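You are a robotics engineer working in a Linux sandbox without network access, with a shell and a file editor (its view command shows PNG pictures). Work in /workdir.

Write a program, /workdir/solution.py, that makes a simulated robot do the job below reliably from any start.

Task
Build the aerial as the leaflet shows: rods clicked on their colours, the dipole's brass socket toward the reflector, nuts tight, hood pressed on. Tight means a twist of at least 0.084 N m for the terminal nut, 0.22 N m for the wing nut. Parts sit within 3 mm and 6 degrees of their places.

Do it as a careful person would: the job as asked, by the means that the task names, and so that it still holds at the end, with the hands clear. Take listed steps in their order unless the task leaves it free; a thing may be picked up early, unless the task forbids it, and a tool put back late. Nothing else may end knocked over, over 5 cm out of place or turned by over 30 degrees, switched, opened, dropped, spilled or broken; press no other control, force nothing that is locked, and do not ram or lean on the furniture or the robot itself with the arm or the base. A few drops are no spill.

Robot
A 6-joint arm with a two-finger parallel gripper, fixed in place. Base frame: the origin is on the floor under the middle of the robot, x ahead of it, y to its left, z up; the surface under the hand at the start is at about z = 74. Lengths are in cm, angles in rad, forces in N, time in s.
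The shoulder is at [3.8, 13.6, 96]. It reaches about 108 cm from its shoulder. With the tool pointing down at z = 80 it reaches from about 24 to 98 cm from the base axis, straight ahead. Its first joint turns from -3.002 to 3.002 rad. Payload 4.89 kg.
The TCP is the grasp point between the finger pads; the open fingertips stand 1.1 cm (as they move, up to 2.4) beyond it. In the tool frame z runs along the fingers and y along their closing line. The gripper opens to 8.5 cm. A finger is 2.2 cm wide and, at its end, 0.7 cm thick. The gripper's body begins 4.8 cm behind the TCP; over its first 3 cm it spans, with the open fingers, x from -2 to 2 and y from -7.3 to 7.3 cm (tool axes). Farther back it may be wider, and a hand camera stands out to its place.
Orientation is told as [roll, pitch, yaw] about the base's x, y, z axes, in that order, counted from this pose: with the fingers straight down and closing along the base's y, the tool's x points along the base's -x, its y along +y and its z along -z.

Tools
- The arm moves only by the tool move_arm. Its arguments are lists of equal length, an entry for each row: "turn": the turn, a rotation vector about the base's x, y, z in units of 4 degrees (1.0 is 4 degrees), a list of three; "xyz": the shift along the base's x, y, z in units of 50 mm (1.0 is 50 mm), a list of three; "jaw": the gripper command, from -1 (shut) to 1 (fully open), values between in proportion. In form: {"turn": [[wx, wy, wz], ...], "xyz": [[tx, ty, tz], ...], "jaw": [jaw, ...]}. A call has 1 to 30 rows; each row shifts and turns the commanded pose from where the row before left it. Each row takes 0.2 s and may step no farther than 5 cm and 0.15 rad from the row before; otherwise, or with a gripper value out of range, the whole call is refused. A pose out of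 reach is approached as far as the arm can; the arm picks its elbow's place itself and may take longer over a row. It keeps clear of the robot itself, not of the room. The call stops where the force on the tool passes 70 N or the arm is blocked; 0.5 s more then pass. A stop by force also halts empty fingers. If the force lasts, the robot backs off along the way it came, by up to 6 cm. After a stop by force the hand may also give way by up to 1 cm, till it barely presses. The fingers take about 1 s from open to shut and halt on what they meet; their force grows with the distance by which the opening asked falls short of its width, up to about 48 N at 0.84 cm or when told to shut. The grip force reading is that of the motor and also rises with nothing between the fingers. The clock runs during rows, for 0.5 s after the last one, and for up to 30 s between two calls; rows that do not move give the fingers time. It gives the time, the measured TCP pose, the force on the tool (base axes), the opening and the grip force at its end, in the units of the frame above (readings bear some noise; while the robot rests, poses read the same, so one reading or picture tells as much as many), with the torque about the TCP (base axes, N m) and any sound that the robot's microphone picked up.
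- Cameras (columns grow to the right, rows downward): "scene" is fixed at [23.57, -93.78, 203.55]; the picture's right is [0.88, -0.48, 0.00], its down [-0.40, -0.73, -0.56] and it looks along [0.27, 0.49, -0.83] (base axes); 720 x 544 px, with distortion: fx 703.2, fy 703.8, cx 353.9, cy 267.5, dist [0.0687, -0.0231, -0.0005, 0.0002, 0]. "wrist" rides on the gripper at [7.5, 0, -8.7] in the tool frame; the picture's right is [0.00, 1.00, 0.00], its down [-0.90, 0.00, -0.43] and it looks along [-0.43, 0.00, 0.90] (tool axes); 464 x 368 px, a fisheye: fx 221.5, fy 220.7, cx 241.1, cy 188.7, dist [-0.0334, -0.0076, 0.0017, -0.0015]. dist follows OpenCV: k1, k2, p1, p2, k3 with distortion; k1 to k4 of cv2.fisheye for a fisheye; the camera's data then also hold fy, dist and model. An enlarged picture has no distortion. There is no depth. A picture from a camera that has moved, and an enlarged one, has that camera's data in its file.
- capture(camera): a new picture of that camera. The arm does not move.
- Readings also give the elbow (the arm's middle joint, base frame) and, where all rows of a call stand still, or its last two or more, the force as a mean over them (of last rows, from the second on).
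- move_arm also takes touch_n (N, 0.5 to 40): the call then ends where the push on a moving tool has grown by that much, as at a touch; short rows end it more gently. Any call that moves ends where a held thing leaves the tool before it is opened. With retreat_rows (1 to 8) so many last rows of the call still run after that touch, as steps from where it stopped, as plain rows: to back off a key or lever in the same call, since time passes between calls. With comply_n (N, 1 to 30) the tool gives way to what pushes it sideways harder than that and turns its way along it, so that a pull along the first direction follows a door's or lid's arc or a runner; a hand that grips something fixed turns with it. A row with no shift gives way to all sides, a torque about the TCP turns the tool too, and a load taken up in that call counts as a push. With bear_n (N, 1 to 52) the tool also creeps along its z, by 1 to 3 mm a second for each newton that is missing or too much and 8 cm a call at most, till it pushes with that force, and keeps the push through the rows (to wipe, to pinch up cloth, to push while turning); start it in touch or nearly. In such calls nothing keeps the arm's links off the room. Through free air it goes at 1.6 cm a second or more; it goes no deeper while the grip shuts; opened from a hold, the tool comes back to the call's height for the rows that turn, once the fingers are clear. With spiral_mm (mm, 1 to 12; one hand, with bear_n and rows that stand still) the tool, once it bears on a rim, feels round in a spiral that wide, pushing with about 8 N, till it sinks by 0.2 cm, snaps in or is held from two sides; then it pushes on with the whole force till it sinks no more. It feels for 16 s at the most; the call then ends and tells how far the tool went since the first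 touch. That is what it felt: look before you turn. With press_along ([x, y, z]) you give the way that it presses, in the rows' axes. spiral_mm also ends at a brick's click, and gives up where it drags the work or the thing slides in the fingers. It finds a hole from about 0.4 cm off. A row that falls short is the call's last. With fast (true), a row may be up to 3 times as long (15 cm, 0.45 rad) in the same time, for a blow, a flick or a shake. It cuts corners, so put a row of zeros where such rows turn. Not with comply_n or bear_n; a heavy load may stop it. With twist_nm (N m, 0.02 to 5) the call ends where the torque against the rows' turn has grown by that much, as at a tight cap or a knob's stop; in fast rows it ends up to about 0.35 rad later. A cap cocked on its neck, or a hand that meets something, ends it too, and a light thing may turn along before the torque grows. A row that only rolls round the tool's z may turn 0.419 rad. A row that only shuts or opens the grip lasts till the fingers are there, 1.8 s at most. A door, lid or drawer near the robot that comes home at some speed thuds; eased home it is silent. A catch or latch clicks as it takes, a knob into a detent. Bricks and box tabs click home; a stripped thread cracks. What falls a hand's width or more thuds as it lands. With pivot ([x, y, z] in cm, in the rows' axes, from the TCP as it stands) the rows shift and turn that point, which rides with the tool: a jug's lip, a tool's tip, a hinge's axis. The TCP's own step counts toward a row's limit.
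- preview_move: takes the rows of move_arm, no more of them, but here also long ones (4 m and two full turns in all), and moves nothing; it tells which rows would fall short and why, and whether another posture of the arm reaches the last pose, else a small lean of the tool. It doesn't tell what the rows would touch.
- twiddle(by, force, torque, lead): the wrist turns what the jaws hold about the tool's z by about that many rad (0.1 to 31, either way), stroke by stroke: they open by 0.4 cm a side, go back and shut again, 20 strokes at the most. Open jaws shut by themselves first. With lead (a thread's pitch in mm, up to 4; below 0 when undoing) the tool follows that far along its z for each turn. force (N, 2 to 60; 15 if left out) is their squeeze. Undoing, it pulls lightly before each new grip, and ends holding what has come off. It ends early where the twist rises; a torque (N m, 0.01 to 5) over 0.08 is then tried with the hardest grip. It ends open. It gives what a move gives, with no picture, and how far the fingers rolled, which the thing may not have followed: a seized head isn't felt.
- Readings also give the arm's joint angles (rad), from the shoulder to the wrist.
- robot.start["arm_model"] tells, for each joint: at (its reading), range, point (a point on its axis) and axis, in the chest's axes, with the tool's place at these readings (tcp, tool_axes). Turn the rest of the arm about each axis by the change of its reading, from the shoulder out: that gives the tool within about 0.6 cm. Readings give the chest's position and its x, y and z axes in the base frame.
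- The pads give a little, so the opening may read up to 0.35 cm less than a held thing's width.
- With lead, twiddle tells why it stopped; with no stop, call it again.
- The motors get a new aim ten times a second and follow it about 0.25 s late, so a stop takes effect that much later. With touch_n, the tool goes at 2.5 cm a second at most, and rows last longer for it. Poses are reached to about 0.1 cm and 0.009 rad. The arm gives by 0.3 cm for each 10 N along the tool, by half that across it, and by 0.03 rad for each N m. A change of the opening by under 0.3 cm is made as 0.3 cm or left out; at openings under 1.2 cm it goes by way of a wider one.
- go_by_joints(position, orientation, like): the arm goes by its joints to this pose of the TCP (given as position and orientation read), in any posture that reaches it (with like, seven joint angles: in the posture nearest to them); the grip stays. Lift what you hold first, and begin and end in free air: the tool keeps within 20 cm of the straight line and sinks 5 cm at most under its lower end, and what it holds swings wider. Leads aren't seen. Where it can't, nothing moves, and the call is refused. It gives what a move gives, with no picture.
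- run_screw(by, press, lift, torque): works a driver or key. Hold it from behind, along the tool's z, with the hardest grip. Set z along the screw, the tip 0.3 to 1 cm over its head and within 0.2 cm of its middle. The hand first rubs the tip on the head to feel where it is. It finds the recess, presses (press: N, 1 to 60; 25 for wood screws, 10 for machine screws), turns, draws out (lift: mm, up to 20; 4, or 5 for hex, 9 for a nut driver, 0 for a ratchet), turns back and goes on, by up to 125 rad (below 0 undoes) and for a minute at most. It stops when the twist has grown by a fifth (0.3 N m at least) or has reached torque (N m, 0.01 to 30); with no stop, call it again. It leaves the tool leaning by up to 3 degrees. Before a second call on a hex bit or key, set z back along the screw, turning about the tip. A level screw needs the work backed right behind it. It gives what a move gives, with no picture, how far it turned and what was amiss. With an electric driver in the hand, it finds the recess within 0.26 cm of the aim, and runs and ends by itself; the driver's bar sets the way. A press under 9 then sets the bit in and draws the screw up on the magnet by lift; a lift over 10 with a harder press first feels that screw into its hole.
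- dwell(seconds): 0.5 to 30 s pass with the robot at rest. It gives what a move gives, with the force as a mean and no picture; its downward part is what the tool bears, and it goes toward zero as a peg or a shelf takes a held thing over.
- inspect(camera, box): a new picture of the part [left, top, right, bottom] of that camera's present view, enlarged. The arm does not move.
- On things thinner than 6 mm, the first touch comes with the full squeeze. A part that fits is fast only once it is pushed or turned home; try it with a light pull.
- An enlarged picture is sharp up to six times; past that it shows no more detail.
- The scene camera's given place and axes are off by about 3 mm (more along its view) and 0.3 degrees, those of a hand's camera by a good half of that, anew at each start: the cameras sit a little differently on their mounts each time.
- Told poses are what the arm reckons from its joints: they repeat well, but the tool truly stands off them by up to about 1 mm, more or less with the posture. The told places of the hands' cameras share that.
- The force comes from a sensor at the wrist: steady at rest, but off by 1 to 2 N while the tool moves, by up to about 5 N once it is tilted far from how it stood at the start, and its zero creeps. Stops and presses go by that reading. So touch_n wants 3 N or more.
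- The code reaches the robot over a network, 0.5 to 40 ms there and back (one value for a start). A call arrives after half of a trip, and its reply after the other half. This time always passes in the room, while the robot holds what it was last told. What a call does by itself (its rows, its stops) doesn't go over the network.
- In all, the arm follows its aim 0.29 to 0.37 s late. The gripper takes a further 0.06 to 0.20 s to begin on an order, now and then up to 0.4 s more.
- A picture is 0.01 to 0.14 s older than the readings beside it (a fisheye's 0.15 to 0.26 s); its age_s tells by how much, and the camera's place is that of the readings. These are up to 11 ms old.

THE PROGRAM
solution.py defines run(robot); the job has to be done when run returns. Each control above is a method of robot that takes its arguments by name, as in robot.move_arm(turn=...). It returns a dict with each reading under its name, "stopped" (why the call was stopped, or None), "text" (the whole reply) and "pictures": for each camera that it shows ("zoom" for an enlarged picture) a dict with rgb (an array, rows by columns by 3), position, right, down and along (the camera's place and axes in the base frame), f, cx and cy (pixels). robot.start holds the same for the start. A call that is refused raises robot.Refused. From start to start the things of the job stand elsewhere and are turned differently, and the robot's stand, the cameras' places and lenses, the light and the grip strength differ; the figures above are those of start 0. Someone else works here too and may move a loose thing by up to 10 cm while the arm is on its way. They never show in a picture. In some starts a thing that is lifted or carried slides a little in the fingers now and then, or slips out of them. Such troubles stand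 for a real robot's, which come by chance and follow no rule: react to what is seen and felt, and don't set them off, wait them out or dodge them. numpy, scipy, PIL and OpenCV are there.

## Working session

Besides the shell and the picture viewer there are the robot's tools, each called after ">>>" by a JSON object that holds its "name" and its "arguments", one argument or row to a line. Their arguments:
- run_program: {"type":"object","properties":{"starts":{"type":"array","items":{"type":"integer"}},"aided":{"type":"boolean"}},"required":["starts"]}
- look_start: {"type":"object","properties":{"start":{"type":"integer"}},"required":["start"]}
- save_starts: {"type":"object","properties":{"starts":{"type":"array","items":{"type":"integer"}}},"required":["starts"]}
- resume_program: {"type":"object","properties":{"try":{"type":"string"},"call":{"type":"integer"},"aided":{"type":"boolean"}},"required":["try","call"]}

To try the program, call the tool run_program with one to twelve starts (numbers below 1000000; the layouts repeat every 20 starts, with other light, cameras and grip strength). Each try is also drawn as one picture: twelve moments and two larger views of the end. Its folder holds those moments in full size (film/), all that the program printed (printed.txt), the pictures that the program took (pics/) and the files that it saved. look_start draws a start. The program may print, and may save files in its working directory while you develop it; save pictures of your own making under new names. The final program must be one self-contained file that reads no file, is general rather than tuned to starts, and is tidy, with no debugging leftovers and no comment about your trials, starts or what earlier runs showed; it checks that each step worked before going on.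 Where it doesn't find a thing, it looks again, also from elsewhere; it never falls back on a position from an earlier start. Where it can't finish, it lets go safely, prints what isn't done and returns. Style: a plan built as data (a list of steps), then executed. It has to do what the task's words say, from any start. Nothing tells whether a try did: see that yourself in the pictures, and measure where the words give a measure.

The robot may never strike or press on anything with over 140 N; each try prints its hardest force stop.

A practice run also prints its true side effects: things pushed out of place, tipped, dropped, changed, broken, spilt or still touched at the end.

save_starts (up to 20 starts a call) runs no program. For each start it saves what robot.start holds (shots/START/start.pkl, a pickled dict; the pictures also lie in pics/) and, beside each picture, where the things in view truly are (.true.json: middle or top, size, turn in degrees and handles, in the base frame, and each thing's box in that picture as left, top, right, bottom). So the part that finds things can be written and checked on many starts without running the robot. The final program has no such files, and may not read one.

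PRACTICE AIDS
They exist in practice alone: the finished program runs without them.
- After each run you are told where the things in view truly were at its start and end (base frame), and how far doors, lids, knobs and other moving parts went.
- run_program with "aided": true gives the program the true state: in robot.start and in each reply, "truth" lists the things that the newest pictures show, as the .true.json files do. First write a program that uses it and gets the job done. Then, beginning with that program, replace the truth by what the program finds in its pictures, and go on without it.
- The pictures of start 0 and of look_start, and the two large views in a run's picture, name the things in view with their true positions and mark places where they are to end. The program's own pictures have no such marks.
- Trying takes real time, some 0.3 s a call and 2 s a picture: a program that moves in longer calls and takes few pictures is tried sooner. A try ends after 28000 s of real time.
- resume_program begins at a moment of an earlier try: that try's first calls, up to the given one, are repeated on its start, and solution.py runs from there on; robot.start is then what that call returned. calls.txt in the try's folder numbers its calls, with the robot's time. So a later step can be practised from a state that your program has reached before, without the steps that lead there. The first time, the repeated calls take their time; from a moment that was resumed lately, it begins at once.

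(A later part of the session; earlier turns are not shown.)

```bash
cd /workdir; cp solution.py tmp/clean_v2.py; ls runs/071_start1029 runs/071_start1029/film; cat runs/071_start1029/printed.txt; ls runs/071_start1029/pics | wc -l; cat src/80_building.py src/90_plan.py
```

```text
runs/071_start1029:
calls.txt
film
film.png
pics
printed.txt
solution.py

runs/071_start1029/film:
00_0s.png
01_54s.png
02_122s.png
03_174s.png
04_246s.png
05_342s.png
06_546s.png
07_752s.png
08_929s.png
09_1091s.png
10_1346s.png
11_1508s.png
click_on, dipole: the dipole does not go onto its seat
The aerial is built.
536
# ---------------------------------------------------------------- building

THINGS = [*FLAT, "dipole", *(colour + " rod" for colour in ROD_LENGTHS), "reflector", "hood", "balun",
          "first nut", "second nut", "wing nut"]

# How high above its seat each part first meets the aerial, and below what height it is caught there.
HEIGHTS = {"reflector": (1.8, 0.4), "wing nut": (1.0, 0.85), "dipole": (1.2, 0.6), "balun": (1.05, 0.4), "nut": (0.9, 0.82),
           "hood": (2.3, 0.42), **{colour + " rod": (1.2, 0.6) for colour in ROD_LENGTHS}}

# The parts that nothing guides along the boom while they are let down.
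STRADDLING = ["dipole", *(colour + " rod" for colour in ROD_LENGTHS)]

# How the fingers drive a nut: the height of their tips above its seat at the first stroke and at the last, their opening while
# they drive and while they go back, the play before the nut follows, the fewest strokes and the twist to reach (N m).
# They work the wing nut as a fork round its hub.
Drive = namedtuple("Drive", "first_tips tips shut loose play strokes twist")
DRIVES = {"wing nut": Drive(0.5, 0.37, 1.7, 4.7, 0.49, 1, 0.33), "nut": Drive(1.7, 1.36, 0.4, 2.3, 1.2, 8, 0.11)}

# Readings of the last joint: the highest from which a nut's first turn fits in, where strokes end, and where a binding one may.
THREAD_START, STROKE_END, ROLL_END = -0.3, 1.9, 2.75
HARDEST_PRESS = 56


class Builder:
    """The steps of the job. Each checks its result, and raises Setback if it has to be tried anew."""

    def __init__(self, robot):
        kinds = {"first nut": "nut", "second nut": "nut"}
        self.things = {name: Thing(name, kinds.get(name)) for name in THINGS}
        self.room = Room(Linkage(robot.start), self.things)
        self.arm = Arm(robot, self.room)
        self.eyes, self.planner = Eyes(robot, self.arm, self.room), Planner(self.room)
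        self.hands = Hands(self.arm, self.eyes, self.planner)

    def find(self, jig):
        """Surveys the bench and measures the jig."""
        views = self.eyes.begin()
        if jig.pose is None or self.things["leaflet"].pose is None:
            raise Setback("the jig or the leaflet is not to be seen")
        self.eyes.calibrate(views)
        jig.built = True
        for name in SEATS:
            if self.things[name].pose is None or self.things[name].shape.radius < 2.5:
                self.eyes.locate(self.things[name])

    def covered_by(self, element):
        """The loose parts on the aerial's site that an element would make hard to get at."""
        place = carry(self.room.seat_of(element), element.shape.outline)
        outlines = {t: carry(t.pose, t.shape.outline) for t in self.room.others(element) if t.name in SEATS and not t.built}
        return [t for t, outline in outlines.items()
                if self.room.off_site(outline).min() < 0.5 and cdist(outline[:, :2], place[:, :2]).min() < 8]

    def make_room(self, element):
        """Takes away the parts that an element would cover."""
        for _ in SEATS:
            for part in self.covered_by(element)[:1]:
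                self.eyes.locate(part)
                self.hands.put_aside(part)

    def offset(self, seat):
        """Where the load stands, seen from a seat."""
        return (inv(seat) @ self.arm.tool @ self.arm.load.hold)[:3, 3]

    def bring(self, part):
        """Fetches a part and lets it down on its seat till it is caught there; returns the seat turned to suit."""
        arm, (entry, caught) = self.arm, HEIGHTS[part.kind]
        seat = self.hands.fetch(part, self.room.seat_of(part))
        if part.kind in DRIVES:
            seat = seat @ pose(axes=rot(max(arm.roll(self.hands.tool_for(seat)) - THREAD_START + 0.05, 0) * Z))
        self.hands.hover(seat, entry + 0.4)
        ways, aim = np.array([part.kind not in STRADDLING, 1, 0]), seat
        for _ in range(4):
            arm.move(self.hands.tool_for(aim, -0.05), step=0.2, touch_n=5, loaded=True)
            arm.check_load()
            if self.offset(seat)[2] < caught:
                return seat
            arm.move(arm.aim, rest=9, bear_n=8, spiral_mm=4, press_along=[0, 0, -1])
            arm.check_load()
            if self.offset(seat)[2] < -0.5:
                break
            aim = seat @ pose(self.offset(seat) * ways)
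            arm.move(self.hands.tool_for(aim, self.offset(seat)[2] + 0.25), loaded=True)
        raise Setback("the %s does not go onto its seat" % part.name)

    def lay_on(self, part):
        """Leaves a part lying in its seat."""
        self.hands.let_go(self.bring(part))
        if not self.eyes.still_there(part):
            raise Setback("the %s does not stay in its seat" % part.name)
        part.built = True

    def click_on(self, part):
        """Lays a part in its seat and presses on its middle with the shut fingers, harder and harder till it snaps."""
        arm = self.arm
        if not part.built:
            arm.heard = ""
            self.lay_on(part)
        upright = rot(swing_onto(arm.aim[:3, 2], -Z)) @ arm.aim[:3, :3]
        above = pose(part.pose[:3, 3] + (part.shape.high[2] + fingertip(0) + 1.0) * Z, upright)
        arm.set_jaws(0)
        arm.travel(above)
        arm.move(shifted(above, -2.4 * Z), step=0.2, touch_n=3, loaded=True)
        for _ in range(14):
            if "snap" not in arm.heard and arm.force[2] < HARDEST_PRESS:
                arm.move(shifted(arm.aim, -0.2 * Z), rest=1, loaded=True)
        arm.move(shifted(above, 1.5 * Z), step=1.5)
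        if arm.heard.rfind("snap") <= arm.heard.rfind("pop"):
            part.built = False
            raise Setback("the %s does not click" % part.name)

    def regain(self, nut):
        """Feels whether a nut sits on its stud already, as it may after a setback, and if so grips it there."""
        arm, drive, place = self.arm, DRIVES[nut.kind], self.room.seat_of(nut)[:3, 3]
        tools = twins("nut", pose(place + (drive.tips + fingertip(drive.shut)) * Z, TOOL_DOWN))
        tool = tools[self.planner.reach_cost(tools).argmin()]
        nut.pose, nut.built = None, False
        arm.spread()
        arm.set_jaws(drive.loose, 3)
        arm.travel(shifted(tool, 3.5 * Z))
        if arm.move(tool, step=0.5, touch_n=5) and arm.set_jaws(0.4, 5) > 0.9:
            axes = tool[:3, :3] @ TOOL_DOWN @ rot((arm.opening > 2.5) * np.pi / 2 * Z)
            arm.load, arm.gripped = Load(nut, inv(arm.tool) @ pose(place + HEIGHTS[nut.kind][1] * Z, axes)), arm.opening
        else:
            arm.set_jaws(drive.loose)
            arm.move(shifted(tool, 3.5 * Z))

    def start_thread(self, nut):
        """Turns a nut on its stud under a light push till the thread holds it against a light pull."""
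        arm = self.arm
        for _ in range(3):
            arm.roll_by(min(THREAD_START - arm.roll(), 0), 0.2, loaded=True)
            arm.check_load()
            arm.roll_by(STROKE_END - THREAD_START, 0.15, bear_n=4)
            arm.check_load()
            bearing = arm.tool
            arm.move(shifted(bearing, 0.5 * Z), step=0.17, rest=1, loaded=True)
            arm.check_load()
            held = arm.tool[2, 3] - bearing[2, 3] < 0.18
            arm.move(shifted(bearing, 0.1 * Z), step=0.2, loaded=True)
            if held:
                nut.pose, nut.built, arm.load = pose(self.room.seat_of(nut)[:3, 3], (bearing @ arm.load.hold)[:3, :3]), True, None
                return
        raise Setback("the thread does not take the %s" % nut.name)

    def stroke(self, nut, centre, binds):
        """Takes a nut afresh and turns it, in small steps once it binds; returns the twists of these steps, sorted."""
        arm, drive, twists = self.arm, DRIVES[nut.kind], [0.0] * 3
        arm.move(pose(centre, arm.aim[:3, :3]))
        square = arm.roll() - np.arctan2(*(inv(nut.pose) @ arm.aim)[:2, 1])
        arm.roll_by((square + ROLL_END) % np.pi - ROLL_END - arm.roll(), rest=2)
        zero = arm.torque[2]
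        arm.set_jaws(drive.shut)
        binds = (binds or not arm.roll_by(STROKE_END - arm.roll(), twist_nm=0.7 * drive.twist, loaded=True)
                 or arm.torque[2] - zero > 0.6 * drive.twist)
        while binds and arm.roll() < ROLL_END and twists[-3] < drive.twist:
            arm.move(pose(centre, arm.aim[:3, :3] @ rot(0.1 * Z)), rest=1, loaded=True)
            bisect.insort(twists, arm.torque[2] - zero)
        nut.pose = pose(nut.pose[:3, 3], rot(drive.play * Z) @ arm.aim[:3, :3] @ TOOL_DOWN)
        arm.set_jaws(drive.loose)
        return twists

    def tighten(self, nut):
        """Drives a nut down its thread till three readings of one stroke show it tight."""
        arm, drive, twists = self.arm, DRIVES[nut.kind], [0.0]
        axis = np.r_[arm.tool[:2, 3], nut.pose[2, 3] + fingertip(drive.shut)]
        arm.set_jaws(drive.loose)
        arm.move(arm.aim, rest=1)
        for count in range(1, 21):
            tips = np.interp(count, (1, 8), (drive.first_tips, drive.tips))
            twists = self.stroke(nut, axis + tips * Z, twists[-1] > 0.6 * drive.twist)
            if count >= drive.strokes and twists[-3] >= drive.twist:
                break
        arm.move(shifted(arm.aim, 3.5 * Z), step=1.2)
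        if twists[-3] < drive.twist:
            raise Setback("the %s does not come tight" % nut.name)

    def screw_on(self, nut):
        if nut.built or nut.pose is None:
            self.regain(nut)
        if not self.arm.load:
            self.bring(nut)
        self.start_thread(nut)
        self.tighten(nut)

    def withdraw(self, jig):
        self.arm.spread()
        self.arm.travel(self.room.raised(self.arm.aim, 22, FULL_OPENING, None))
# ---------------------------------------------------------------- the plan

PLAN_OF_WORK = [
    (Builder.find, "jig"),
    (Builder.make_room, "reflector"),
    (Builder.lay_on, "reflector"),
    (Builder.screw_on, "wing nut"),
    (Builder.make_room, "dipole"),
    (Builder.click_on, "dipole"),
    (Builder.lay_on, "balun"),
    (Builder.screw_on, "first nut"),
    (Builder.screw_on, "second nut"),
    (Builder.click_on, "hood"),
    *((action, colour + " rod") for colour in ROD_LENGTHS for action in (Builder.make_room, Builder.click_on)),
    (Builder.withdraw, "jig"),
]
ATTEMPTS = 12


def attempt(robot, builder, action, name):
    """Carries out a step, trying anew after a setback; tells whether it was done."""
    for _ in range(ATTEMPTS):
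        try:
            builder.hands.free()
            action(builder, builder.things[name])
            return True
        except (Setback, robot.Refused) as trouble:
            print("%s, %s: %s" % (action.__name__, name, trouble))
    return False


def run(robot):
    builder = Builder(robot)
    for index, (action, name) in enumerate(PLAN_OF_WORK):
        if not attempt(robot, builder, action, name):
            print("Not done:", "; ".join("%s, %s" % (a.__name__, n) for a, n in PLAN_OF_WORK[index:-1]))
            attempt(robot, builder, *PLAN_OF_WORK[-1])
            return
    print("The aerial is built.")
```

View /workdir/runs/071_start1029/film.png

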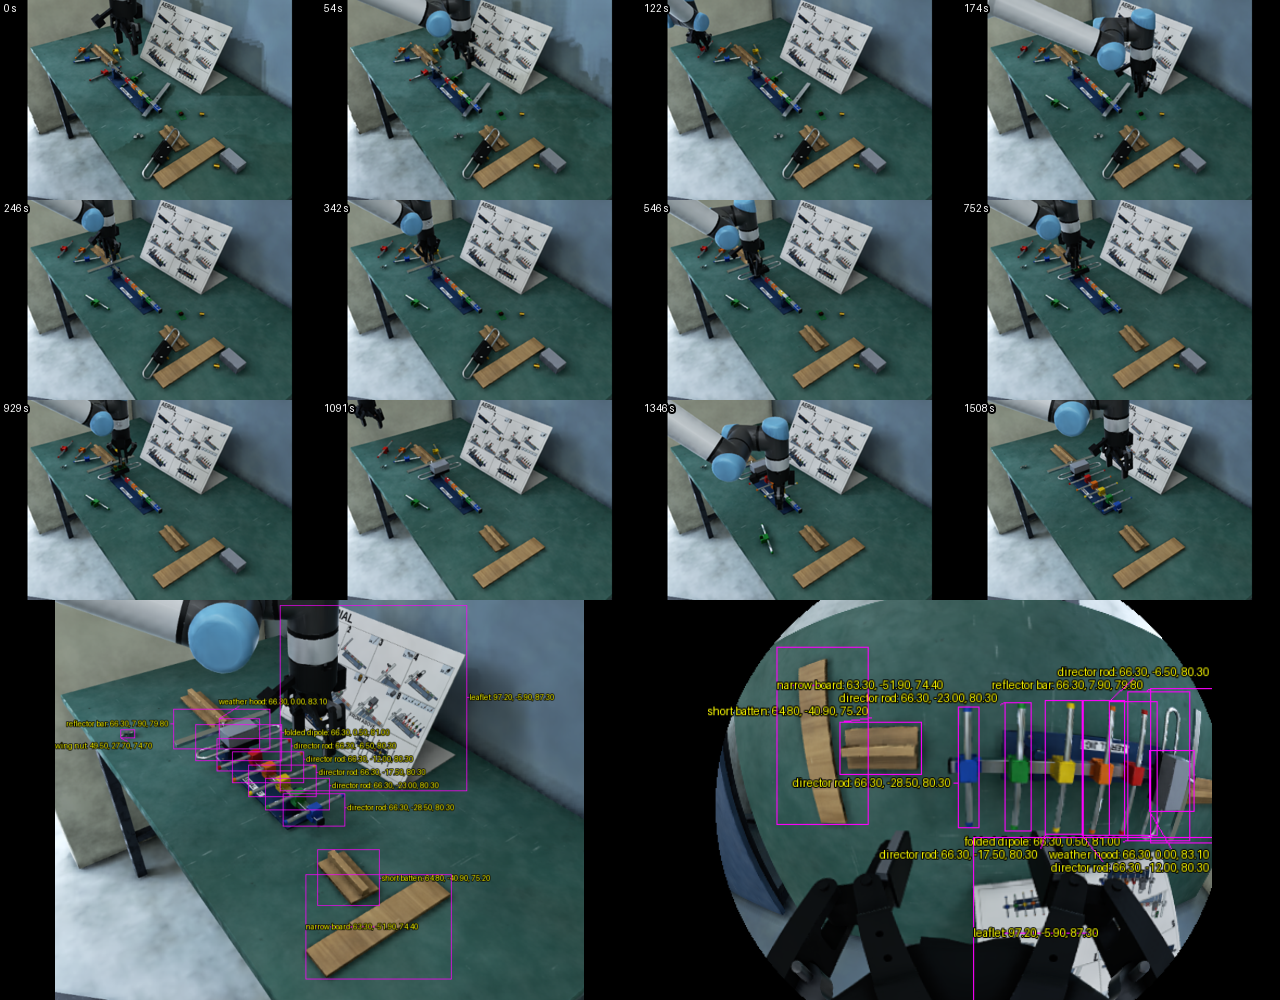

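```bash
cd /workdir; awk '$2>195 && $2<480' runs/071_start1029/calls.txt | awk '{printf "%s:%s:%s  ", $1,$2,$4} END {print ""}' | fold -w 200; ls runs/071_start1029/pics | grep png | tr '\n' ' ' | cut -c1-1800; cat dev/harness.py; cat dev/full.py; cat dev/z.py
```

```text
146:197.3:move_arm  147:197.3:inspect  148:197.3:inspect  149:199.3:move_arm  150:199.3:inspect  151:199.3:inspect  152:201.2:move_arm  153:201.2:inspect  154:201.2:inspect  155:203.9:move_arm  156:20
7.4:move_arm  157:207.4:inspect  158:209.9:move_arm  159:211.8:move_arm  160:212.9:move_arm  161:216.9:move_arm  162:216.9:inspect  163:217.9:move_arm  164:220.2:move_arm  165:221.7:move_arm  166:223.
0:move_arm  167:225.9:move_arm  168:225.9:inspect  169:225.9:inspect  170:227.9:move_arm  171:227.9:inspect  172:227.9:inspect  173:229.8:move_arm  174:229.8:inspect  175:229.8:inspect  176:232.4:move
_arm  177:234.7:move_arm  178:234.7:inspect  179:237.2:move_arm  180:239.1:move_arm  181:240.2:move_arm  182:244.6:move_arm  183:244.6:inspect  184:245.6:move_arm  185:246.9:move_arm  186:247.9:dwell 
 187:258.3:move_arm  188:259.3:dwell  189:260.2:move_arm  190:261.1:move_arm  191:262.2:move_arm  192:266.1:move_arm  193:267.6:move_arm  194:268.7:move_arm  195:270.6:move_arm  196:271.8:move_arm  19
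7:272.7:move_arm  198:274.6:move_arm  199:276.1:move_arm  200:277.7:move_arm  201:279.6:move_arm  202:280.5:move_arm  203:283.6:move_arm  204:285.3:move_arm  205:288.4:move_arm  206:290.9:move_arm  20
7:291.8:move_arm  208:294.9:move_arm  209:296.4:move_arm  210:299.6:move_arm  211:300.6:move_arm  212:301.8:move_arm  213:302.9:move_arm  214:304.0:move_arm  215:305.1:move_arm  216:306.2:move_arm  21
7:307.3:move_arm  218:308.4:move_arm  219:309.5:move_arm  220:312.0:move_arm  221:312.9:move_arm  222:316.0:move_arm  223:317.7:move_arm  224:318.8:move_arm  225:319.9:move_arm  226:321.0:move_arm  22
7:322.1:move_arm  228:323.2:move_arm  229:324.3:move_arm  230:325.4:move_arm  231:326.5:move_arm  232:327.6:move_arm  233:328.8:move_arm  234:329.9:move_arm  235:330.9:move_arm  236:332.1:move_arm  23
7:333.2:move_arm  238:334.3:move_arm  239:335.4:move_arm  240:336.5:move_arm  241:337.6:move_arm  242:338.7:move_arm  243:339.8:move_arm  244:340.9:move_arm  245:342.0:move_arm  246:343.1:move_arm  24
7:344.2:move_arm  248:345.3:move_arm  249:346.4:move_arm  250:347.5:move_arm  251:348.6:move_arm  252:349.7:move_arm  253:350.8:move_arm  254:351.9:move_arm  255:353.0:move_arm  256:354.1:move_arm  25
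7:355.2:move_arm  258:356.3:move_arm  259:357.4:move_arm  260:359.8:move_arm  261:360.7:move_arm  262:363.8:move_arm  263:365.5:move_arm  264:367.8:move_arm  265:370.3:move_arm  266:371.2:move_arm  26
7:374.3:move_arm  268:376.0:move_arm  269:379.1:move_arm  270:381.7:move_arm  271:382.6:move_arm  272:385.7:move_arm  273:387.4:move_arm  274:390.5:move_arm  275:392.4:move_arm  276:393.3:move_arm  27
7:396.4:move_arm  278:397.9:move_arm  279:401.0:move_arm  280:403.3:move_arm  281:404.2:move_arm  282:407.4:move_arm  283:409.1:move_arm  284:412.1:move_arm  285:414.5:move_arm  286:415.4:move_arm  28
7:418.5:move_arm  288:420.4:move_arm  289:421.7:move_arm  290:422.8:move_arm  291:423.9:move_arm  292:425.0:move_arm  293:426.1:move_arm  294:427.2:move_arm  295:428.3:move_arm  296:429.4:move_arm  29
7:430.5:move_arm  298:431.6:move_arm  299:432.7:move_arm  300:433.8:move_arm  301:434.9:move_arm  302:436.0:move_arm  303:437.1:move_arm  304:438.2:move_arm  305:439.3:move_arm  306:440.4:move_arm  30
7:441.5:move_arm  308:442.6:move_arm  309:443.8:move_arm  310:444.9:move_arm  311:445.9:move_arm  312:447.1:move_arm  313:448.2:move_arm  314:449.3:move_arm  315:450.4:move_arm  316:451.5:move_arm  31
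7:452.6:move_arm  318:453.7:move_arm  319:454.8:move_arm  320:455.9:move_arm  321:457.0:move_arm  322:458.1:move_arm  323:460.4:move_arm  324:461.7:move_arm  325:465.6:move_arm  326:465.6:inspect  327
:465.7:inspect  328:467.6:move_arm  329:467.6:inspect  330:467.6:inspect  331:469.6:move_arm  332:469.6:inspect  333:469.6:inspect  
000_scene.png 000_wrist.png 003_zoom.png 006_zoom.png 008_zoom.png 010_zoom.png 013_zoom.png 015_zoom.png 017_zoom.png 020_zoom.png 022_zoom.png 025_zoom.png 028_zoom.png 029_zoom.png 031_zoom.png 032_zoom.png 034_zoom.png 035_zoom.png 036_zoom.png 039_zoom.png 040_zoom.png 042_zoom.png 043_zoom.png 045_zoom.png 046_zoom.png 047_zoom.png 050_zoom.png 051_zoom.png 053_zoom.png 054_zoom.png 056_zoom.png 057_zoom.png 058_zoom.png 061_zoom.png 062_zoom.png 064_zoom.png 065_zoom.png 067_zoom.png 068_zoom.png 071_zoom.png 072_zoom.png 074_zoom.png 075_zoom.png 077_zoom.png 078_zoom.png 081_zoom.png 082_zoom.png 084_zoom.png 085_zoom.png 087_zoom.png 088_zoom.png 091_zoom.png 092_zoom.png 094_zoom.png 095_zoom.png 097_zoom.png 098_zoom.png 1001_zoom.png 1006_zoom.png 1013_zoom.png 1014_zoom.png 1016_zoom.png 1017_zoom.png 1019_zoom.png 1020_zoom.png 1023_zoom.png 1028_zoom.png 102_zoom.png 1040_zoom.png 108_zoom.png 116_zoom.png 117_zoom.png 119_zoom.png 120_zoom.png 122_zoom.png 123_zoom.png 127_zoom.png 134_zoom.png 143_zoom.png 144_zoom.png 146_zoom.png 147_zoom.png 149_zoom.png 150_zoom.png 154_zoom.png 161_zoom.png 167_zoom.png 169_zoom.png 170_zoom.png 172_zoom.png 173_zoom.png 175_zoom.png 176_zoom.png 180_zoom.png 185_zoom.png 192_zoom.png 193_zoom.png 195_zoom.png 196_zoom.png 198_zoom.png 199_zoom.png 203_zoom.png 208_zoom.png 363_zoom.png 364_zoom.png 366_zoom.png 367_zoom.png 369_zoom.png 370_zoom.png 374_zoom.png 379_zoom.png 407_zoom.png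 408_zoom.png 410_zoom.png 411_zoom.png 414_zoom.png 415_zoom.png 418_zoom.png 423_zoom.png 428_zoom.png 440_zoom.png 441_zoom.png 443_zoom.png 444_zoom.png 446_zoom.png 447_zoom.png 450_zoom.png 456_zoom.png 462_zoom.png 464_zoom.png 465_zoom.png 467_zoom.png 468_zoom.png 470_zoom.png 471_zoom.png 474_zoom.png 479_zoom.png 487_zo


# ======================= development harness (not part of the solution)
import pickle,base64,zlib,time,traceback
def f2(x,n=2): return '['+' '.join('%.*f'%(n,v) for v in np.ravel(x))+']'
def lean(T): return np.degrees(np.arccos(np.clip(-T[2,2],-1,1)))
def tilt_of(T): return np.degrees(np.arccos(np.clip(T[2,2],-1,1)))
LOG=open('log.txt','w')
def log(*a): print('%4d'%ROBOT.n,*a,file=LOG,flush=True)
def say(*a): log(*a); print('%4d'%ROBOT.n,*a)
class Spy:
    def __init__(s,robot,n=0): s.r=robot; s.n=n; s.start=robot.start; s.Refused=robot.Refused; s.truth=[]; s.ops=s.op=[]
    def __getattr__(s,name):
        f=getattr(s.r,name)
        def call(**k):
            r=f(**k); s.n+=1; s.ops=(s.ops+[r.get('opening')])[-4:]; s.op=s.ops; s.truth=r.get('truth') or s.truth
            o={a:b for a,b in k.items() if a not in('turn','xyz','jaw','camera','box')}
            t=r.get('text',''); extra=[l for l in t.split('\n') if any(w in l.lower() for w in('heard','sound','click','thud','crack','stopp','rolled','sank','sink','spiral','first touch','reach'))]
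            if name!='inspect' and (o and o!={'touch_n':5} and 'twist_nm' not in o and name!='dwell' or r.get('stopped') or extra) and 'position' in r:
                log('   ',name,o,len(k.get('jaw',[])),'p',f2(r['position']),'F',f2(r['wrist_force'],1),'M',f2(r['moment']),'op',r['opening'],(r.get('stopped') or '').split(';')[0].replace('the force on the tool changed by as much as was asked','touch'),' | '.join(e for e in extra if not e.startswith('stopped'))[:400])
            return r
        return call
def trace(cls,name,show):
    f=getattr(cls,name)
    def g(s,*a,**k):
        pre=show(s,*a) if show else None
        r=f(s,*a,**k)
        if pre: pre(r)
        return r
    setattr(cls,name,g)
def rel(A,B,axes=np.eye(3),c=(0,0,0)): return f2((at(A,c)-at(B,c))@axes)+f2(np.degrees(rotvec(A[:3,:3]@B[:3,:3].T))@axes,1)
NAMES={'reflector bar':'reflector','balun board':'balun','wing nut':'wing nut','folded dipole':'dipole','terminal nut':'nut','weather hood':'hood'}
def vs(t,T):
    c=[x for x in ROBOT.truth if 'size' in x and (NAMES.get(x['name'])==t.kind or x['name']=='director rod' and t.kind.endswith('rod') and abs(x['size'][1]-ROD_LENGTHS[t.kind[:-4]])<.1)]
    if not c or T is None: return ''
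    m=at(T,t.shape.middle); x=min(c,key=lambda x:np.linalg.norm(m-x['centre'])); return 'ERR %s tilt %d/%d'%(f2(m-x['centre']),round(tilt_of(T)),x['tilt'])
trace(Eyes,'study',lambda s,t,*a:lambda r:log('study',t.name,r,*(() if t.pose is None else (f2(t.middle(),1),'tilt %d lift %.2f'%(tilt_of(t.pose),lowest(t.shape,t.pose)),vs(t,t.pose)))))
trace(Eyes,'identify',lambda s,*a:lambda r:log('identify missing',[n for n,t in s.room.things.items() if t.pose is None]))
FITS=[]
_fit=fit_edges
def fit_edges(*a):
    r=_fit(*a); FITS[:]=FITS[-2:]+[r]; Eyes.last=(*FITS[0],*max(FITS[-2:],key=lambda f:f[1])); return r
trace(Eyes,'in_hand',lambda s,t,H:lambda r:log('  in_hand',t.name,'near',rel(s.last[0],s.arm.tool@H,s.arm.tool[:3,:3],t.shape.middle),'%.2f'%s.last[1],'far',rel(s.last[2],s.arm.tool@H,s.arm.tool[:3,:3],t.shape.middle),'%.2f'%s.last[3],vs(t,s.arm.tool@r)))
trace(Hands,'pick',lambda s,t,m:(log('pick',t.name,'w%.2f lean %d/%d'%(m.width,lean(m.way_in[1]),lean(m.target@inv(m.hold))),'hold',f2(at(m.hold,t.shape.middle)),'out',f2((m.way_out[-1]-m.way_in[1])[:3,3],1),'to',f2(m.target[:3,3],1),'tilt %d'%tilt_of(m.target)),lambda r:log('  gripped',s.arm.gripped))[1])
trace(Builder,'stroke',lambda s,n,c,b:lambda r:log('  stroke',n.name,f2(s.arm.tool[:3,3]-c),f2(s.arm.force,1),len(r)-3,f2(r[-6:])))
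trace(Builder,'bring',lambda s,p:lambda r:log('  brought',p.name,f2(s.offset(r))))
trace(Eyes,'still_there',lambda s,p:lambda r:r or log('  still_there',p.name,r))
EVENTS,SHOTS=[],[]
trace(Eyes,'view',lambda s,*a:lambda r:SHOTS.append((ROBOT.n,r.tool,r.opening)))
def record(name):
    def show(s,*a):
        e=dict(what=name,name=a[0].name if a and isinstance(a[0],Thing) else None,arg=a[1:],poses={n:t.pose for n,t in s.room.things.items()},built=[n for n,t in s.room.things.items() if t.built]); k=len(SHOTS)
        def post(r):
            e.update(shots=SHOTS[k:],result=r,after={n:t.pose for n,t in s.room.things.items()},truth=ROBOT.truth,C=s.correction,gains=s.gains,bench=s.room.bench.pose,tool=s.arm.tool); EVENTS.append(e)
            with open('events.pkl','ab') as f: pickle.dump(e,f)
        return post
    trace(Eyes,name,show)
for _n in ('study','in_hand','still_there','survey'): record(_n)
_init=Setback.__init__
Setback.__init__=lambda s,*a:(say('SETBACK',*a,'op',ROBOT.op),_init(s,*a))[1]
def save(B,name):
    keep=B.arm.robot; B.arm.robot=B.eyes.robot=None
    th={n:dict(t.__dict__,shape=None) for n,t in B.things.items()}; a=dict(B.arm.__dict__,room=None,load=B.arm.load and (B.arm.load.thing.name,B.arm.load.hold),reply={k:v for k,v in B.arm.reply.items() if k!='pictures'})
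    e=dict(B.eyes.__dict__,arm=None,room=None); e['lens']=dict(e['lens'],rgb=np.zeros(e['lens']['rgb'].shape,np.uint8))
    open('state_%s.txt'%name.replace(' ','_'),'wb').write(base64.b64encode(zlib.compress(pickle.dumps(dict(th=th,a=a,e=e,link=B.room.linkage.__dict__,bench=B.room.bench.pose,n=ROBOT.n,own={k:v for k,v in B.__dict__.items() if k not in('things','room','arm','eyes','planner','hands')})))))
    B.arm.robot=B.eyes.robot=keep
def restore(robot,blob):
    d=pickle.loads(zlib.decompress(base64.b64decode(blob))); B=Builder.__new__(Builder); robot.n=d['n']; B.__dict__.update(d['own'])
    B.things={n:Thing(n,t['kind']) for n,t in d['th'].items()}
    for n,t in d['th'].items(): B.things[n].__dict__.update({k:v for k,v in t.items() if k!='shape'})
    L=Linkage.__new__(Linkage); L.__dict__.update(d['link']); B.room=Room(L,B.things); B.room.bench.pose=d['bench']
    B.arm=Arm.__new__(Arm); B.arm.heard=''; B.arm.__dict__.update(d['a'],robot=robot,room=B.room); l=B.arm.load; B.arm.load=l and Load(B.things[l[0]],l[1])
    B.eyes=Eyes.__new__(Eyes); B.eyes.__dict__.update(d['e'],robot=robot,arm=B.arm,room=B.room)
    B.planner=Planner(B.room); B.hands=Hands(B.arm,B.eyes,B.planner); return B
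def run(robot):
    global ROBOT
    ROBOT=Spy(robot); B=restore(ROBOT,STATE) if STATE else Builder(ROBOT)
    script(B)
def retry(B,f,*a):
    for k in range(4):
        try: B.hands.free(); return f(*a)
        except Setback: pass
    raise RuntimeError('gave up')
def height(B,seat): return (B.arm.tool@B.arm.load.hold-seat)[:3,3]
def snap(B,p,r=3): B.eyes.view(p,r)
def script(B):
    global ATTEMPTS; ATTEMPTS=5; t0=time.process_time()
    for i,(action,name) in enumerate(PLAN_OF_WORK):
        if i<getattr(B,'step',0): continue
        ok=attempt(ROBOT,B,action,name); B.step=i+1; save(B,'%02d'%i); log('=== done',ok,action.__name__,name,'t',B.arm.reply.get('t'),'cpu %d'%(time.process_time()-t0))
        if not ok: say('FAILED',action.__name__,name); return
    say('BUILT')
# z.py run cols scale calls... : montage of the zoom pictures of these calls (a-b ranges allowed)
import sys,glob; sys.path.insert(0,'/workdir/dev'); from mont import mont
run=sys.argv[1] if sys.argv[1]!='-' else sorted(glob.glob('/workdir/runs/*'))[-1]
F=sorted(glob.glob(run+'/pics/*zoom.png'),key=lambda f:int(f.split('/')[-1].split('_')[0]))
D=dict(zip([int(l.split()[0]) for l in open(run+'/calls.txt') if l.split()[-1]=='inspect'][-len(F):],F)); sel=[]
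for a in sys.argv[4:]:
    lo,hi=map(int,(a.split('-')*2)[:2]); sel+=[n for n in D if lo<=n<=hi]
mont([D[n] for n in sel],int(sys.argv[2]),float(sys.argv[3]),'/workdir/tmp/m1.png',[str(n) for n in sel])
```

```bash
cd /workdir; cat src/70_handling.py; cat src/40_motion.py
```

```text
# ---------------------------------------------------------------- picking up and putting down

SQUEEZE = {"hood": 0.4}
FAIR_COST = 2.5


class Hands:
    """Picks things up, carries them and puts them down."""

    def __init__(self, arm, eyes, planner):
        self.arm, self.eyes, self.planner = arm, eyes, planner
        self.resorts = deque([self.rake, self.snatch, self.drag])

    def pick(self, thing, move):
        """Grips a thing and gets it clear. Unless that works, the planner will prefer other grips from then on."""
        arm, (start, grip) = self.arm, move.way_in
        self.planner.misses.append(grip)
        arm.set_jaws(spare(move.width), 1)
        arm.travel(start)
        if not self.eyes.still_there(thing):
            raise Setback("the %s has moved" % thing.name)
        arm.move(shifted(grip, unit((start - grip)[:3, 3])), grip, step=0.5, touch_n=5, rest=1)
        if gap(arm.tool, grip)[0] > 0.3:
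            arm.move(start)
            raise Setback("the fingers met something on their way to the %s" % thing.name)
        arm.gripped = arm.set_jaws(0 if move.rough else move.width - SQUEEZE.get(thing.kind, 0.9), 3)
        if not (0.2 if move.rough else move.width - 0.38) < arm.gripped < move.width + 0.25:
            arm.set_jaws(spare(move.width))
            arm.move(start)
            raise Setback("the fingers did not close on the %s as they should" % thing.name)
        arm.load = Load(thing, shifted(move.hold, at(inv(arm.tool), grip[:3, 3]) * [1, 0, 1]))
        for T in move.way_out:
            if not arm.move(T, step=1.5):
                arm.move(T, step=0.5, touch_n=10)
        arm.check_load()
        self.planner.misses.pop()

    def tool_for(self, T, height=0.0):
        """The tool's pose that has the load this high above a pose."""
        return shifted(T @ inv(self.arm.load.hold), height * Z)

    def load_height(self):
        return lowest(self.arm.load.thing.shape, self.arm.aim @ self.arm.load.hold)

    def hover(self, T, height):
        """Carries the load to this high above a pose, and makes up for how it has slid."""
        self.arm.travel(self.tool_for(T, height + 1.0))
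        self.arm.load = self.arm.load._replace(hold=self.eyes.in_hand(*self.arm.load))
        self.arm.move(self.tool_for(T, height))
        self.arm.check_load()

    def let_go(self, T=None):
        """Opens the fingers, leaving the load where it is or where it will settle, and draws back."""
        arm = self.arm
        thing, hold = arm.load
        thing.pose, arm.load = arm.tool @ hold if T is None else T, None
        arm.set_jaws(spare(arm.gripped + 0.1), 3)
        way = self.planner.way_in(arm.aim, arm.gripped + 0.1)
        arm.move(shifted(arm.aim, -3.5 * arm.aim[:3, 2]) if way is None else way[0], step=1.2)

    def put_down(self, T):
        self.hover(T, 0.8)
        self.arm.move(self.tool_for(T, -0.12), step=0.12, touch_n=3)
        self.arm.check_load()
        self.let_go(T)

    def free(self):
        """Puts down whatever the hand still holds: on a bare spot, or for want of one on what is under it."""
        arm = self.arm
        if arm.load:
            arm.move(shifted(arm.aim, np.clip(13 - self.load_height(), 0, 3.5) * Z), step=1.0)
            arm.check_load()
            spot = self.planner.spot_for(arm.load, arm.aim, arm.opening)
            if spot is not None:
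                arm.travel(self.tool_for(spot, 2.0))
            arm.move(shifted(arm.aim, -(self.load_height() + 1.0) * Z), step=0.15, touch_n=3)
            self.let_go()

    def rake(self, thing):
        """Sweeps a small thing into the open with a loose rod; tells whether there was a way to."""
        arm, rods = self.arm, [t for t in self.arm.room.others(thing) if t.kind.endswith("rod") and not t.built]
        for rod in rods if thing.shape.radius < 5 else []:
            self.eyes.locate(rod)
            move = self.planner.by_the_end(rod) if thing.pose is not None else None
            stops = move and self.planner.sweep(thing, rod, move)
            if stops is not None:
                self.pick(rod, move)
                self.hover(stops[0], 0.0)
                outside, behind, beyond = self.tool_for(stops)
                if arm.move(behind, step=0.4, touch_n=4):
                    arm.move(beyond, step=0.3, touch_n=4)
                    thing.pose = shifted(thing.pose, (arm.aim - behind)[:3, 3])
                    arm.move(behind, step=1.2)
                arm.move(outside, step=1.2)
                self.free()
                return True
        return False

    def snatch(self, thing):
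        """Gets a nut out in a rough grip; tells whether there was a way to."""
        move = self.planner.anyhow(thing) if thing.kind.endswith("nut") else None
        if move is not None:
            self.pick(thing, move)
            self.free()
        return move is not None

    def drag(self, thing):
        """Draws a thing into the open under the shut fingers; tells whether there was a way to."""
        arm, way = self.arm, self.planner.to_open(thing)
        if way is not None:
            step = (way[1] - way[0])[:3, 3]
            arm.set_jaws(0)
            arm.travel(shifted(way[0], 1.5 * Z))
            arm.move(shifted(way[0], -0.4 * Z), step=0.15, touch_n=4, loaded=True)
            arm.move(arm.aim, rest=3, bear_n=7)
            arm.move(shifted(arm.aim, step), step=0.3, bear_n=7)
            arm.move(shifted(arm.aim, 3 * Z), step=1.2)
            thing.pose = shifted(thing.pose, step)
        return way is not None

    def dislodge(self, thing):
        """Gets a thing out of a spot where no proper grip reaches it. A resort that fails comes last from then on."""
        for _ in range(len(self.resorts)):
            self.resorts.rotate(-1)
            if thing.pose is None or self.resorts[-1](thing):
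                return self.resorts.rotate(1)
        raise Setback("there is no way to grip the %s" % thing.name)

    def put_aside(self, thing, limit=FAIR_COST, depth=0):
        """Moves a thing to a bare spot; if it is hemmed in, a loose part that is in its way instead, or else dislodges it."""
        move = self.planner.to_bench(thing, limit)
        if move is not None:
            self.pick(thing, move)
            return self.put_down(move.target)
        hindrance = self.planner.in_the_way(thing) if depth < 2 else None
        if hindrance is None:
            return self.dislodge(thing)
        self.eyes.locate(hindrance)
        return self.put_aside(hindrance, limit, depth + 1)

    def fetch(self, thing, seat):
        """Takes a thing in a grip that suits its seat, first standing it up if need be; returns the seat turned to suit.

        The reflector's legs are too short for a leaning hand to stand it up on the bench, so it goes to its seat from its side.
        """
        for attempt in range(6):
            self.eyes.locate(thing)
            lenient = attempt > 1 or (thing.kind == "reflector" and thing.pose[2, 2] < 0.5)
            move = self.planner.to_seat(thing, seat, lenient)
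            if move is not None:
                self.pick(thing, move)
                return move.target
            self.put_aside(thing, FAIR_COST + 0.5 * attempt)
        raise Setback("the %s won't stand up" % thing.name)
# ---------------------------------------------------------------- kinematics and free paths

class Linkage:
    """The arm's links, measured from the arm model of the start."""

    def __init__(self, start):
        model = start["arm_model"]
        points, axes = np.array(model["point"]) + start["chest position"], np.array(model["axis"])
        side = axes[1]
        self.base = points[0]
        self.upper, self.fore = (np.linalg.norm(np.cross(points[i] - points[j], side)) for i, j in ((3, 1), (4, 3)))
        self.offsets = (points[[1, 3, 5]] - self.base) @ side
        self.wrist = abs((points[6] - points[4]) @ axes[5])
        self.hand = (np.array(model["tcp"]) - model["point"][5]) @ axes[6]
        self.limits = np.array(model["range"])[[0, 1, 3, 4, 5, 6]]

    def solve(self, T):
        """For tool poses: joint angles, how far they keep from their limits, and the places of shoulder, elbow and wrists."""
        z = T[..., :3, 2]
        centre = T[..., :3, 3] - self.hand * z
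        d = centre - self.base
        q1 = np.arctan2(d[..., 1], d[..., 0]) - np.arcsin(np.clip(self.offsets[2] / np.hypot(d[..., 0], d[..., 1]), -1, 1))
        out = np.stack([np.cos(q1), np.sin(q1), 0 * q1], -1)
        side = np.cross(Z, out)
        link = unit(np.cross(z, side))
        inner = centre - self.wrist * link
        r, h = np.sum((inner - self.base) * out, -1), inner[..., 2] - self.base[2]
        bend = np.arccos(np.clip((r * r + h * h - self.upper ** 2 - self.fore ** 2) / (2 * self.upper * self.fore), -1, 1))
        q2 = np.arctan2(r, h) - np.arctan2(self.fore * np.sin(bend), self.upper + self.fore * np.cos(bend))
        dip = np.arctan2(-link[..., 2], np.sum(link * out, -1))
        x = T[..., :3, 0]
        q = np.stack([q1, q2, bend, q2 + bend - dip, np.arccos(np.clip(np.sum(z * side, -1), -1, 1)),
                      np.arctan2(-np.sum(x * np.cross(z, link), -1), -np.sum(x * link, -1))], -1)
        slack = np.minimum(np.minimum(q - self.limits[:, 0], self.limits[:, 1] - q).min(-1), np.sin(q[..., 4]) - 0.18)
        elbow = self.base + self.upper * (np.sin(q2)[..., None] * out + np.cos(q2)[..., None] * Z)
        places = [self.base + self.offsets[0] * side, elbow + self.offsets[0] * side, elbow + self.offsets[1] * side,
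                  inner + (self.offsets[1] - self.offsets[2]) * side, inner, centre]
        return q, np.minimum(slack, (r - 8) / 24), np.stack(places, -2)

    def sweep(self, A, B):
        """Poses from A to B that swing round the base, with the last joint going the way that its range allows."""
        ends = np.array([A, B])
        q = self.solve(ends)[0]
        d = ends[:, :3, 3] - self.base
        keys = np.c_[np.arctan2(d[:, 1], d[:, 0]), np.hypot(d[:, 0], d[:, 1]), d[:, 2],
                     q[:, 0], q[:, 1] + q[:, 2] - q[:, 3], q[:, 4:]]
        change = np.abs(keys[1] - keys[0])
        n = int(np.ceil(max(np.linalg.norm(change[:3] * [keys[:, 1].max(), 1, 1]) / 4.2,
                            np.linalg.norm([keys[1, 3] - keys[0, 3] - keys[1, 6] + keys[0, 6], *change[4:6]]) / 0.125, 1)))
        azimuth, radius, height, q1, dip, q5, q6 = np.linspace(keys[0], keys[1], n + 1).T[..., None]
        axes = rot(q1 * Z) @ rot(dip * Y) @ rot((np.pi / 2 - q5) * X) @ TOOL_DOWN @ rot(q6 * Z)
        path = pose(self.base + np.c_[radius * np.cos(azimuth), radius * np.sin(azimuth), height], axes)
        path[-1] = B
        return path[1:]

    def straightened(self, T):
        """T with the hand swung about the wrist into the plane of the arm."""
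        q, _, places = self.solve(T)
        return turned(T, (q[4] - np.pi / 2) * unit(places[5] - places[4]), places[5])

    def drawn_in(self, T):
        inward = (self.base - T[:3, 3]) * [1, 1, 0]
        return shifted(T, unit(inward) * max(np.linalg.norm(inward) - 45, 0))

    def balls(self, places):
        """Centres of balls of radius ARM_RADIUS that cover the links."""
        link = unit(places[..., 5, :] - places[..., 4, :])
        joins = [(1, 2, 0.0), (1, 2, 1.0), (0, 1, 0.6), (4, 5, 0.0), (4, 5, 0.5), (4, 5, 1.0), (3, 4, -0.15), (3, 4, 0.5)]
        joins += [(2, 3, share) for share in np.linspace(0.15, 1, 8)]
        centres = [places[..., a, :] * (1 - share) + places[..., b, :] * share for a, b, share in joins]
        return np.stack(centres + [places[..., 4, :] - 2 * link], -2)

    def own_gap(self, tools, balls):
        """The least gap of the hand to the links, and of both to the plate that the arm stands on and the mast beside it."""
        hand = carry(tools, [CAMERA, (0, 0, 0), (0, 5, -6), (0, -5, -6), (0, 0, -13)])
        apart = np.linalg.norm(balls[..., None, :, :] - hand[..., None, :], axis=-1) - ARM_RADIUS
        apart[..., 1:, 3:8] = apart[..., 1:, -1] = np.inf
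        beyond = np.abs(np.concatenate([balls[..., 3:, :], hand], -2)) - [18, 18, self.base[2] - 16]
        plate = np.linalg.norm(np.maximum(beyond, 0), axis=-1).min(-1) - ARM_RADIUS - 1.5
        column = np.linalg.norm((hand - self.base)[..., :2], axis=-1).min(-1) - 20
        mast = (np.linalg.norm(balls[..., :2] - MAST, axis=-1) - np.interp(balls[..., 2], (133, 137), (8.3, 11))).min(-1)
        links = np.minimum(apart[..., 0, :].min(-1) - 2.9, apart[..., 1:, :].min((-1, -2)) - 4.7)
        return np.minimum.reduce([2.5 * links, 2.5 * mast, plate, column])


ARM_RADIUS = 5.6
CAMERA = (8.2, 0, -10.15)
MAST = (-8.0, -19.0)


def hand_balls(opening):
    """Rows of place and radius, in the tool's frame, of points and balls that cover the hand."""
    tip, y = fingertip(opening), opening / 2
    knee = np.array([5.5 + 0.13 * y, -6.3 - 0.55 * y])
    side = [(x, y + dy, tip - dz, 0) for x in np.linspace(-1.1, 1.1, 5) for dy in (0, 0.7) for dz in (0, 0.5, 1, 1.6, 2.3, 3, 3.8)]
    side += [(x, y + 0.9, tip - dz, 0.4) for x in both(0.4) for dz in (1.05, 1.8, 2.6, 3.4)]
    side += [(x, y + dy, tip - dz, 0.75) for x in both(0.7) for dy, dz in ((0.8, 4.5), (1.7, 4.7), (2.5, 5.1))]
    side += [(x, *p, 0.85) for x in both(0.6) for p in np.linspace((y + 2.5, tip - 5.1), knee, 5)[1:]]
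    side += [(x, *p, 0.8) for x in both(1.2) for p in np.linspace((y + 0.8, tip - 4.5), (1.3, -7.7), 5)[1:]]
    side += [(0, 2.3, -8.3, 2.0), (0, 1.2, -6.8, 2.0), (-4.2, 1.2, -9.2, 1.35), (-4.2, 1.2, -11.2, 1.35)]
    middle = [(0, 0, z, 4.2) for z in (-13.5, -17, -20.5)] + [(*(2.9 * n[:2]), -10.8, 1.0) for n in ring(1, 9, 12)]
    middle += [(*CAMERA, 2.15), (5.3, 0, -11.4, 1.0)]
    return np.concatenate([side, np.array(side) * [1, -1, 1, 1], middle])


class Thing:
    """A thing on the bench: its kind, its pose (None while unknown) and whether it is built in."""

    def __init__(self, name, kind=None):
        self.name, self.kind = name, kind or name
        self.shape = SHAPES[self.kind]
        self.pose, self.built = None, False
        self.missed = []

    def guesses(self):
        return [] if self.pose is None else [self.pose]

    def lose(self):
        """Notes that the thing is not to be found where it was thought to be."""
        self.missed.append(self.middle())
        self.pose = None

    def possible(self, places):
        """Which places are not among those where a close look found nothing."""
        return np.all([np.linalg.norm(places - miss, axis=-1) > 3 for miss in self.missed] + [np.ones(len(places))], 0)

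    def middle(self):
        return at(self.pose, self.shape.middle)

    def distance(self, points, within, T=None):
        """Distances of points from the thing, cut off at within."""
        local = carry(inv(self.pose if T is None else T), points)
        within = np.broadcast_to(np.asarray(within, float), len(local))
        near = np.flatnonzero(np.maximum.reduce([*np.maximum(self.shape.low - local, local - self.shape.high).T]) < within)
        result = within.copy()
        for first in range(0, len(near), 4000):
            some = near[first:first + 4000]
            result[some] = np.minimum(self.shape.distances(local[some]).min(0), within[some])
        return result


Load = namedtuple("Load", "thing hold")


class Room:
    """The things on the bench, the room that they leave for the arm, and the tool poses at which it has been stuck."""

    FAR = 3.0

    def __init__(self, linkage, things):
        self.linkage, self.things = linkage, things
        self.bench, self.shunned = Thing("bench"), []

    def others(self, *skip):
        return [t for t in self.things.values() if t.pose is not None and t not in skip]

    def inland(self, points):
        """How far inside the bench's outline points lie."""
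        return (BENCH_HALF - np.abs(carry(inv(self.bench.pose), points)[..., :2])).min(-1)

    def may_hold(self, thing, points):
        """Where a thing's middle may be: over the bench, clear of wall and leaflet, and high only if it is on the aerial."""
        leaflet, fit = self.things["leaflet"], self.inland(points) > -2
        fit &= carry(inv(self.bench.pose), points)[..., 1] < BENCH_HALF[1] - 4
        if leaflet.pose is not None:
            fit &= (np.abs(carry(inv(leaflet.pose), points)[..., :2]) > leaflet.shape.high[:2] + 1.0).any(-1)
        if thing.name in SEATS and self.things["jig"].pose is not None:
            fit &= (points[..., 2] < BENCH_Z + 5) | (self.off_site(points) < 0)
        return fit

    def seat_of(self, part):
        return self.things["jig"].pose @ pose(SEATS[part.name])

    def off_site(self, points):
        """How far points lie outside the part of the bench that the finished aerial covers."""
        x, y, _ = np.moveaxis(carry(inv(self.things["jig"].pose), points), -1, 0)
        return np.maximum(np.abs(x - 10) - 21, np.abs(y) - (10.5 - 0.13 * x))

    def clearance(self, points, radii=0.0, skip=(), bench=True):
        """The least gap, for each set of balls, to the bench, the things on it and the walls round it."""
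        flat = points.reshape(-1, 3)
        radii = np.broadcast_to(radii, points.shape[:-1]).ravel()
        gaps = np.minimum(flat[:, 2] - BENCH_Z - radii, self.FAR) if bench else np.full(len(flat), self.FAR)
        reach = radii.max() + self.FAR
        low, high = np.array([(column.min() - reach, column.max() + reach) for column in flat.T]).T
        for thing in self.others(*skip):
            corners = carry(thing.pose, thing.shape.hull)
            if (corners.min(0) < high).all() and (corners.max(0) > low).all():
                gaps = np.minimum(gaps, thing.distance(flat, radii + self.FAR) - radii)
        along, back, _ = carry(inv(self.bench.pose), flat).T
        gaps = np.minimum(gaps, np.minimum(BENCH_HALF[0] + 5 - np.abs(along), BENCH_HALF[1] - back) - radii)
        return gaps.reshape(points.shape[:-1]).min(-1)

    def hand_gap(self, tools, opening, skip=(), bench=True):
        balls = hand_balls(opening)
        return self.clearance(carry(tools, balls[:, :3]), balls[:, 3], skip, bench)

    def arm_gap(self, tools):
        """The links' least gap to the room and to the robot itself; it shrinks, too, toward what is out of reach."""
        _, slack, places = self.linkage.solve(tools)
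        balls = self.linkage.balls(places)
        gaps = [14 * slack - 0.3, self.linkage.own_gap(tools, balls), self.clearance(balls, ARM_RADIUS)]
        return np.minimum.reduce(gaps + [0.3 * stride(tools, T) for T in self.shunned])

    def gap(self, tools, opening, load=None):
        """The least gap of arm, hand and load at each tool pose."""
        skip = (load.thing,) if load else ()
        gaps = np.minimum(self.arm_gap(tools), self.hand_gap(tools, opening, skip))
        if load:
            gaps = np.minimum(gaps, self.clearance(carry(tools @ load.hold, load.thing.shape.outline), 0.0, skip))
        return gaps

    def passable(self, path, opening, load, margin):
        """Whether a path keeps the margin; near its ends it may be as tight as they are."""
        fine = np.concatenate([path[:1]] + [line(a, b, 1.2, 0.1) for a, b in zip(path, path[1:])])
        slack = self.linkage.solve(fine)[1]
        if slack.min() < min(slack[0] - 0.01, 0.08):
            return False
        gaps = self.gap(fine, opening, load)
        level = shifted(fine, -fine[:, 2:3, 3] * Z)
        run = np.r_[0, np.cumsum(stride(level[1:], level[:-1]))]
        first, last = np.minimum(gaps[[0, -1]] - 0.15, 0.25)
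        return bool((gaps >= np.minimum(margin, np.minimum(first + 0.3 * run, last + 0.3 * (run[-1] - run))))[1:].all())

    def raised(self, T, height, opening, load):
        """T lifted till hand and load are that high above the bench, and drawn in or out where the reach ends."""
        balls = hand_balls(opening)
        lowest = (carry(T, balls[:, :3])[:, 2] - balls[:, 3]).min()
        if load:
            lowest = min(lowest, carry(T @ load.hold, load.thing.shape.hull)[:, 2].min())
        inward = unit((self.linkage.base - T[:3, 3]) * [1, 1, 0])
        tries = shifted(T, max(BENCH_Z + height - lowest, 0) * Z + np.array([0, 2, -2, 4, -4, 7, -7, 11, 16, 22])[:, None] * inward)
        return tries[np.argmax(np.minimum(self.arm_gap(tries), 2.1))]

    def roomier(self, T, opening, load):
        """The pose with most room that a short, straight and rising step from T leads to."""
        slopes = [0 * Z, *0.6 * ring(1, 9, 6), *2.5 * ring(1, 9, 12)]
        ends = shifted(T, np.array([0 * Z] + [length * unit(Z + d) for length in (5, 11) for d in slopes]))
        gaps = [self.gap(line(T, end, 1.0, 1), opening, load) for end in ends]
        return ends[np.argmax([4 * min(way.min(), gaps[0][0]) + way[-1] for way in gaps])]

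    def route(self, A, B, opening, load=None, margin=2.0):
        """A free path from A to B, as low and direct as may be; None if there is none."""
        straight, inner = self.linkage.straightened, self.linkage.drawn_in
        for height, *detours in ((0,), (5,), (11,), (16,), (16, straight), (16, inner), (22, straight, inner), (30,), (30, inner)):
            stops = [self.raised(T, height, opening, load) for T in (A, B)]
            for i, detour in enumerate(detours):
                stops[i + 1:i + 1] = [self.raised(detour(T), height, opening, load) for T in stops[i:i + 2]]
            legs = [line(A, stops[0], 4.2, 1)] if gap(A, stops[0])[0] > 0.01 else []
            legs += [self.linkage.sweep(a, b) for a, b in zip(stops, stops[1:])]
            legs += [line(stops[-1], B, 4.2, 1)] if gap(stops[-1], B)[0] > 0.01 else []
            path = np.concatenate([A[None]] + legs)
            if self.passable(path, opening, load, margin):
                return path[1:]
        return None
```

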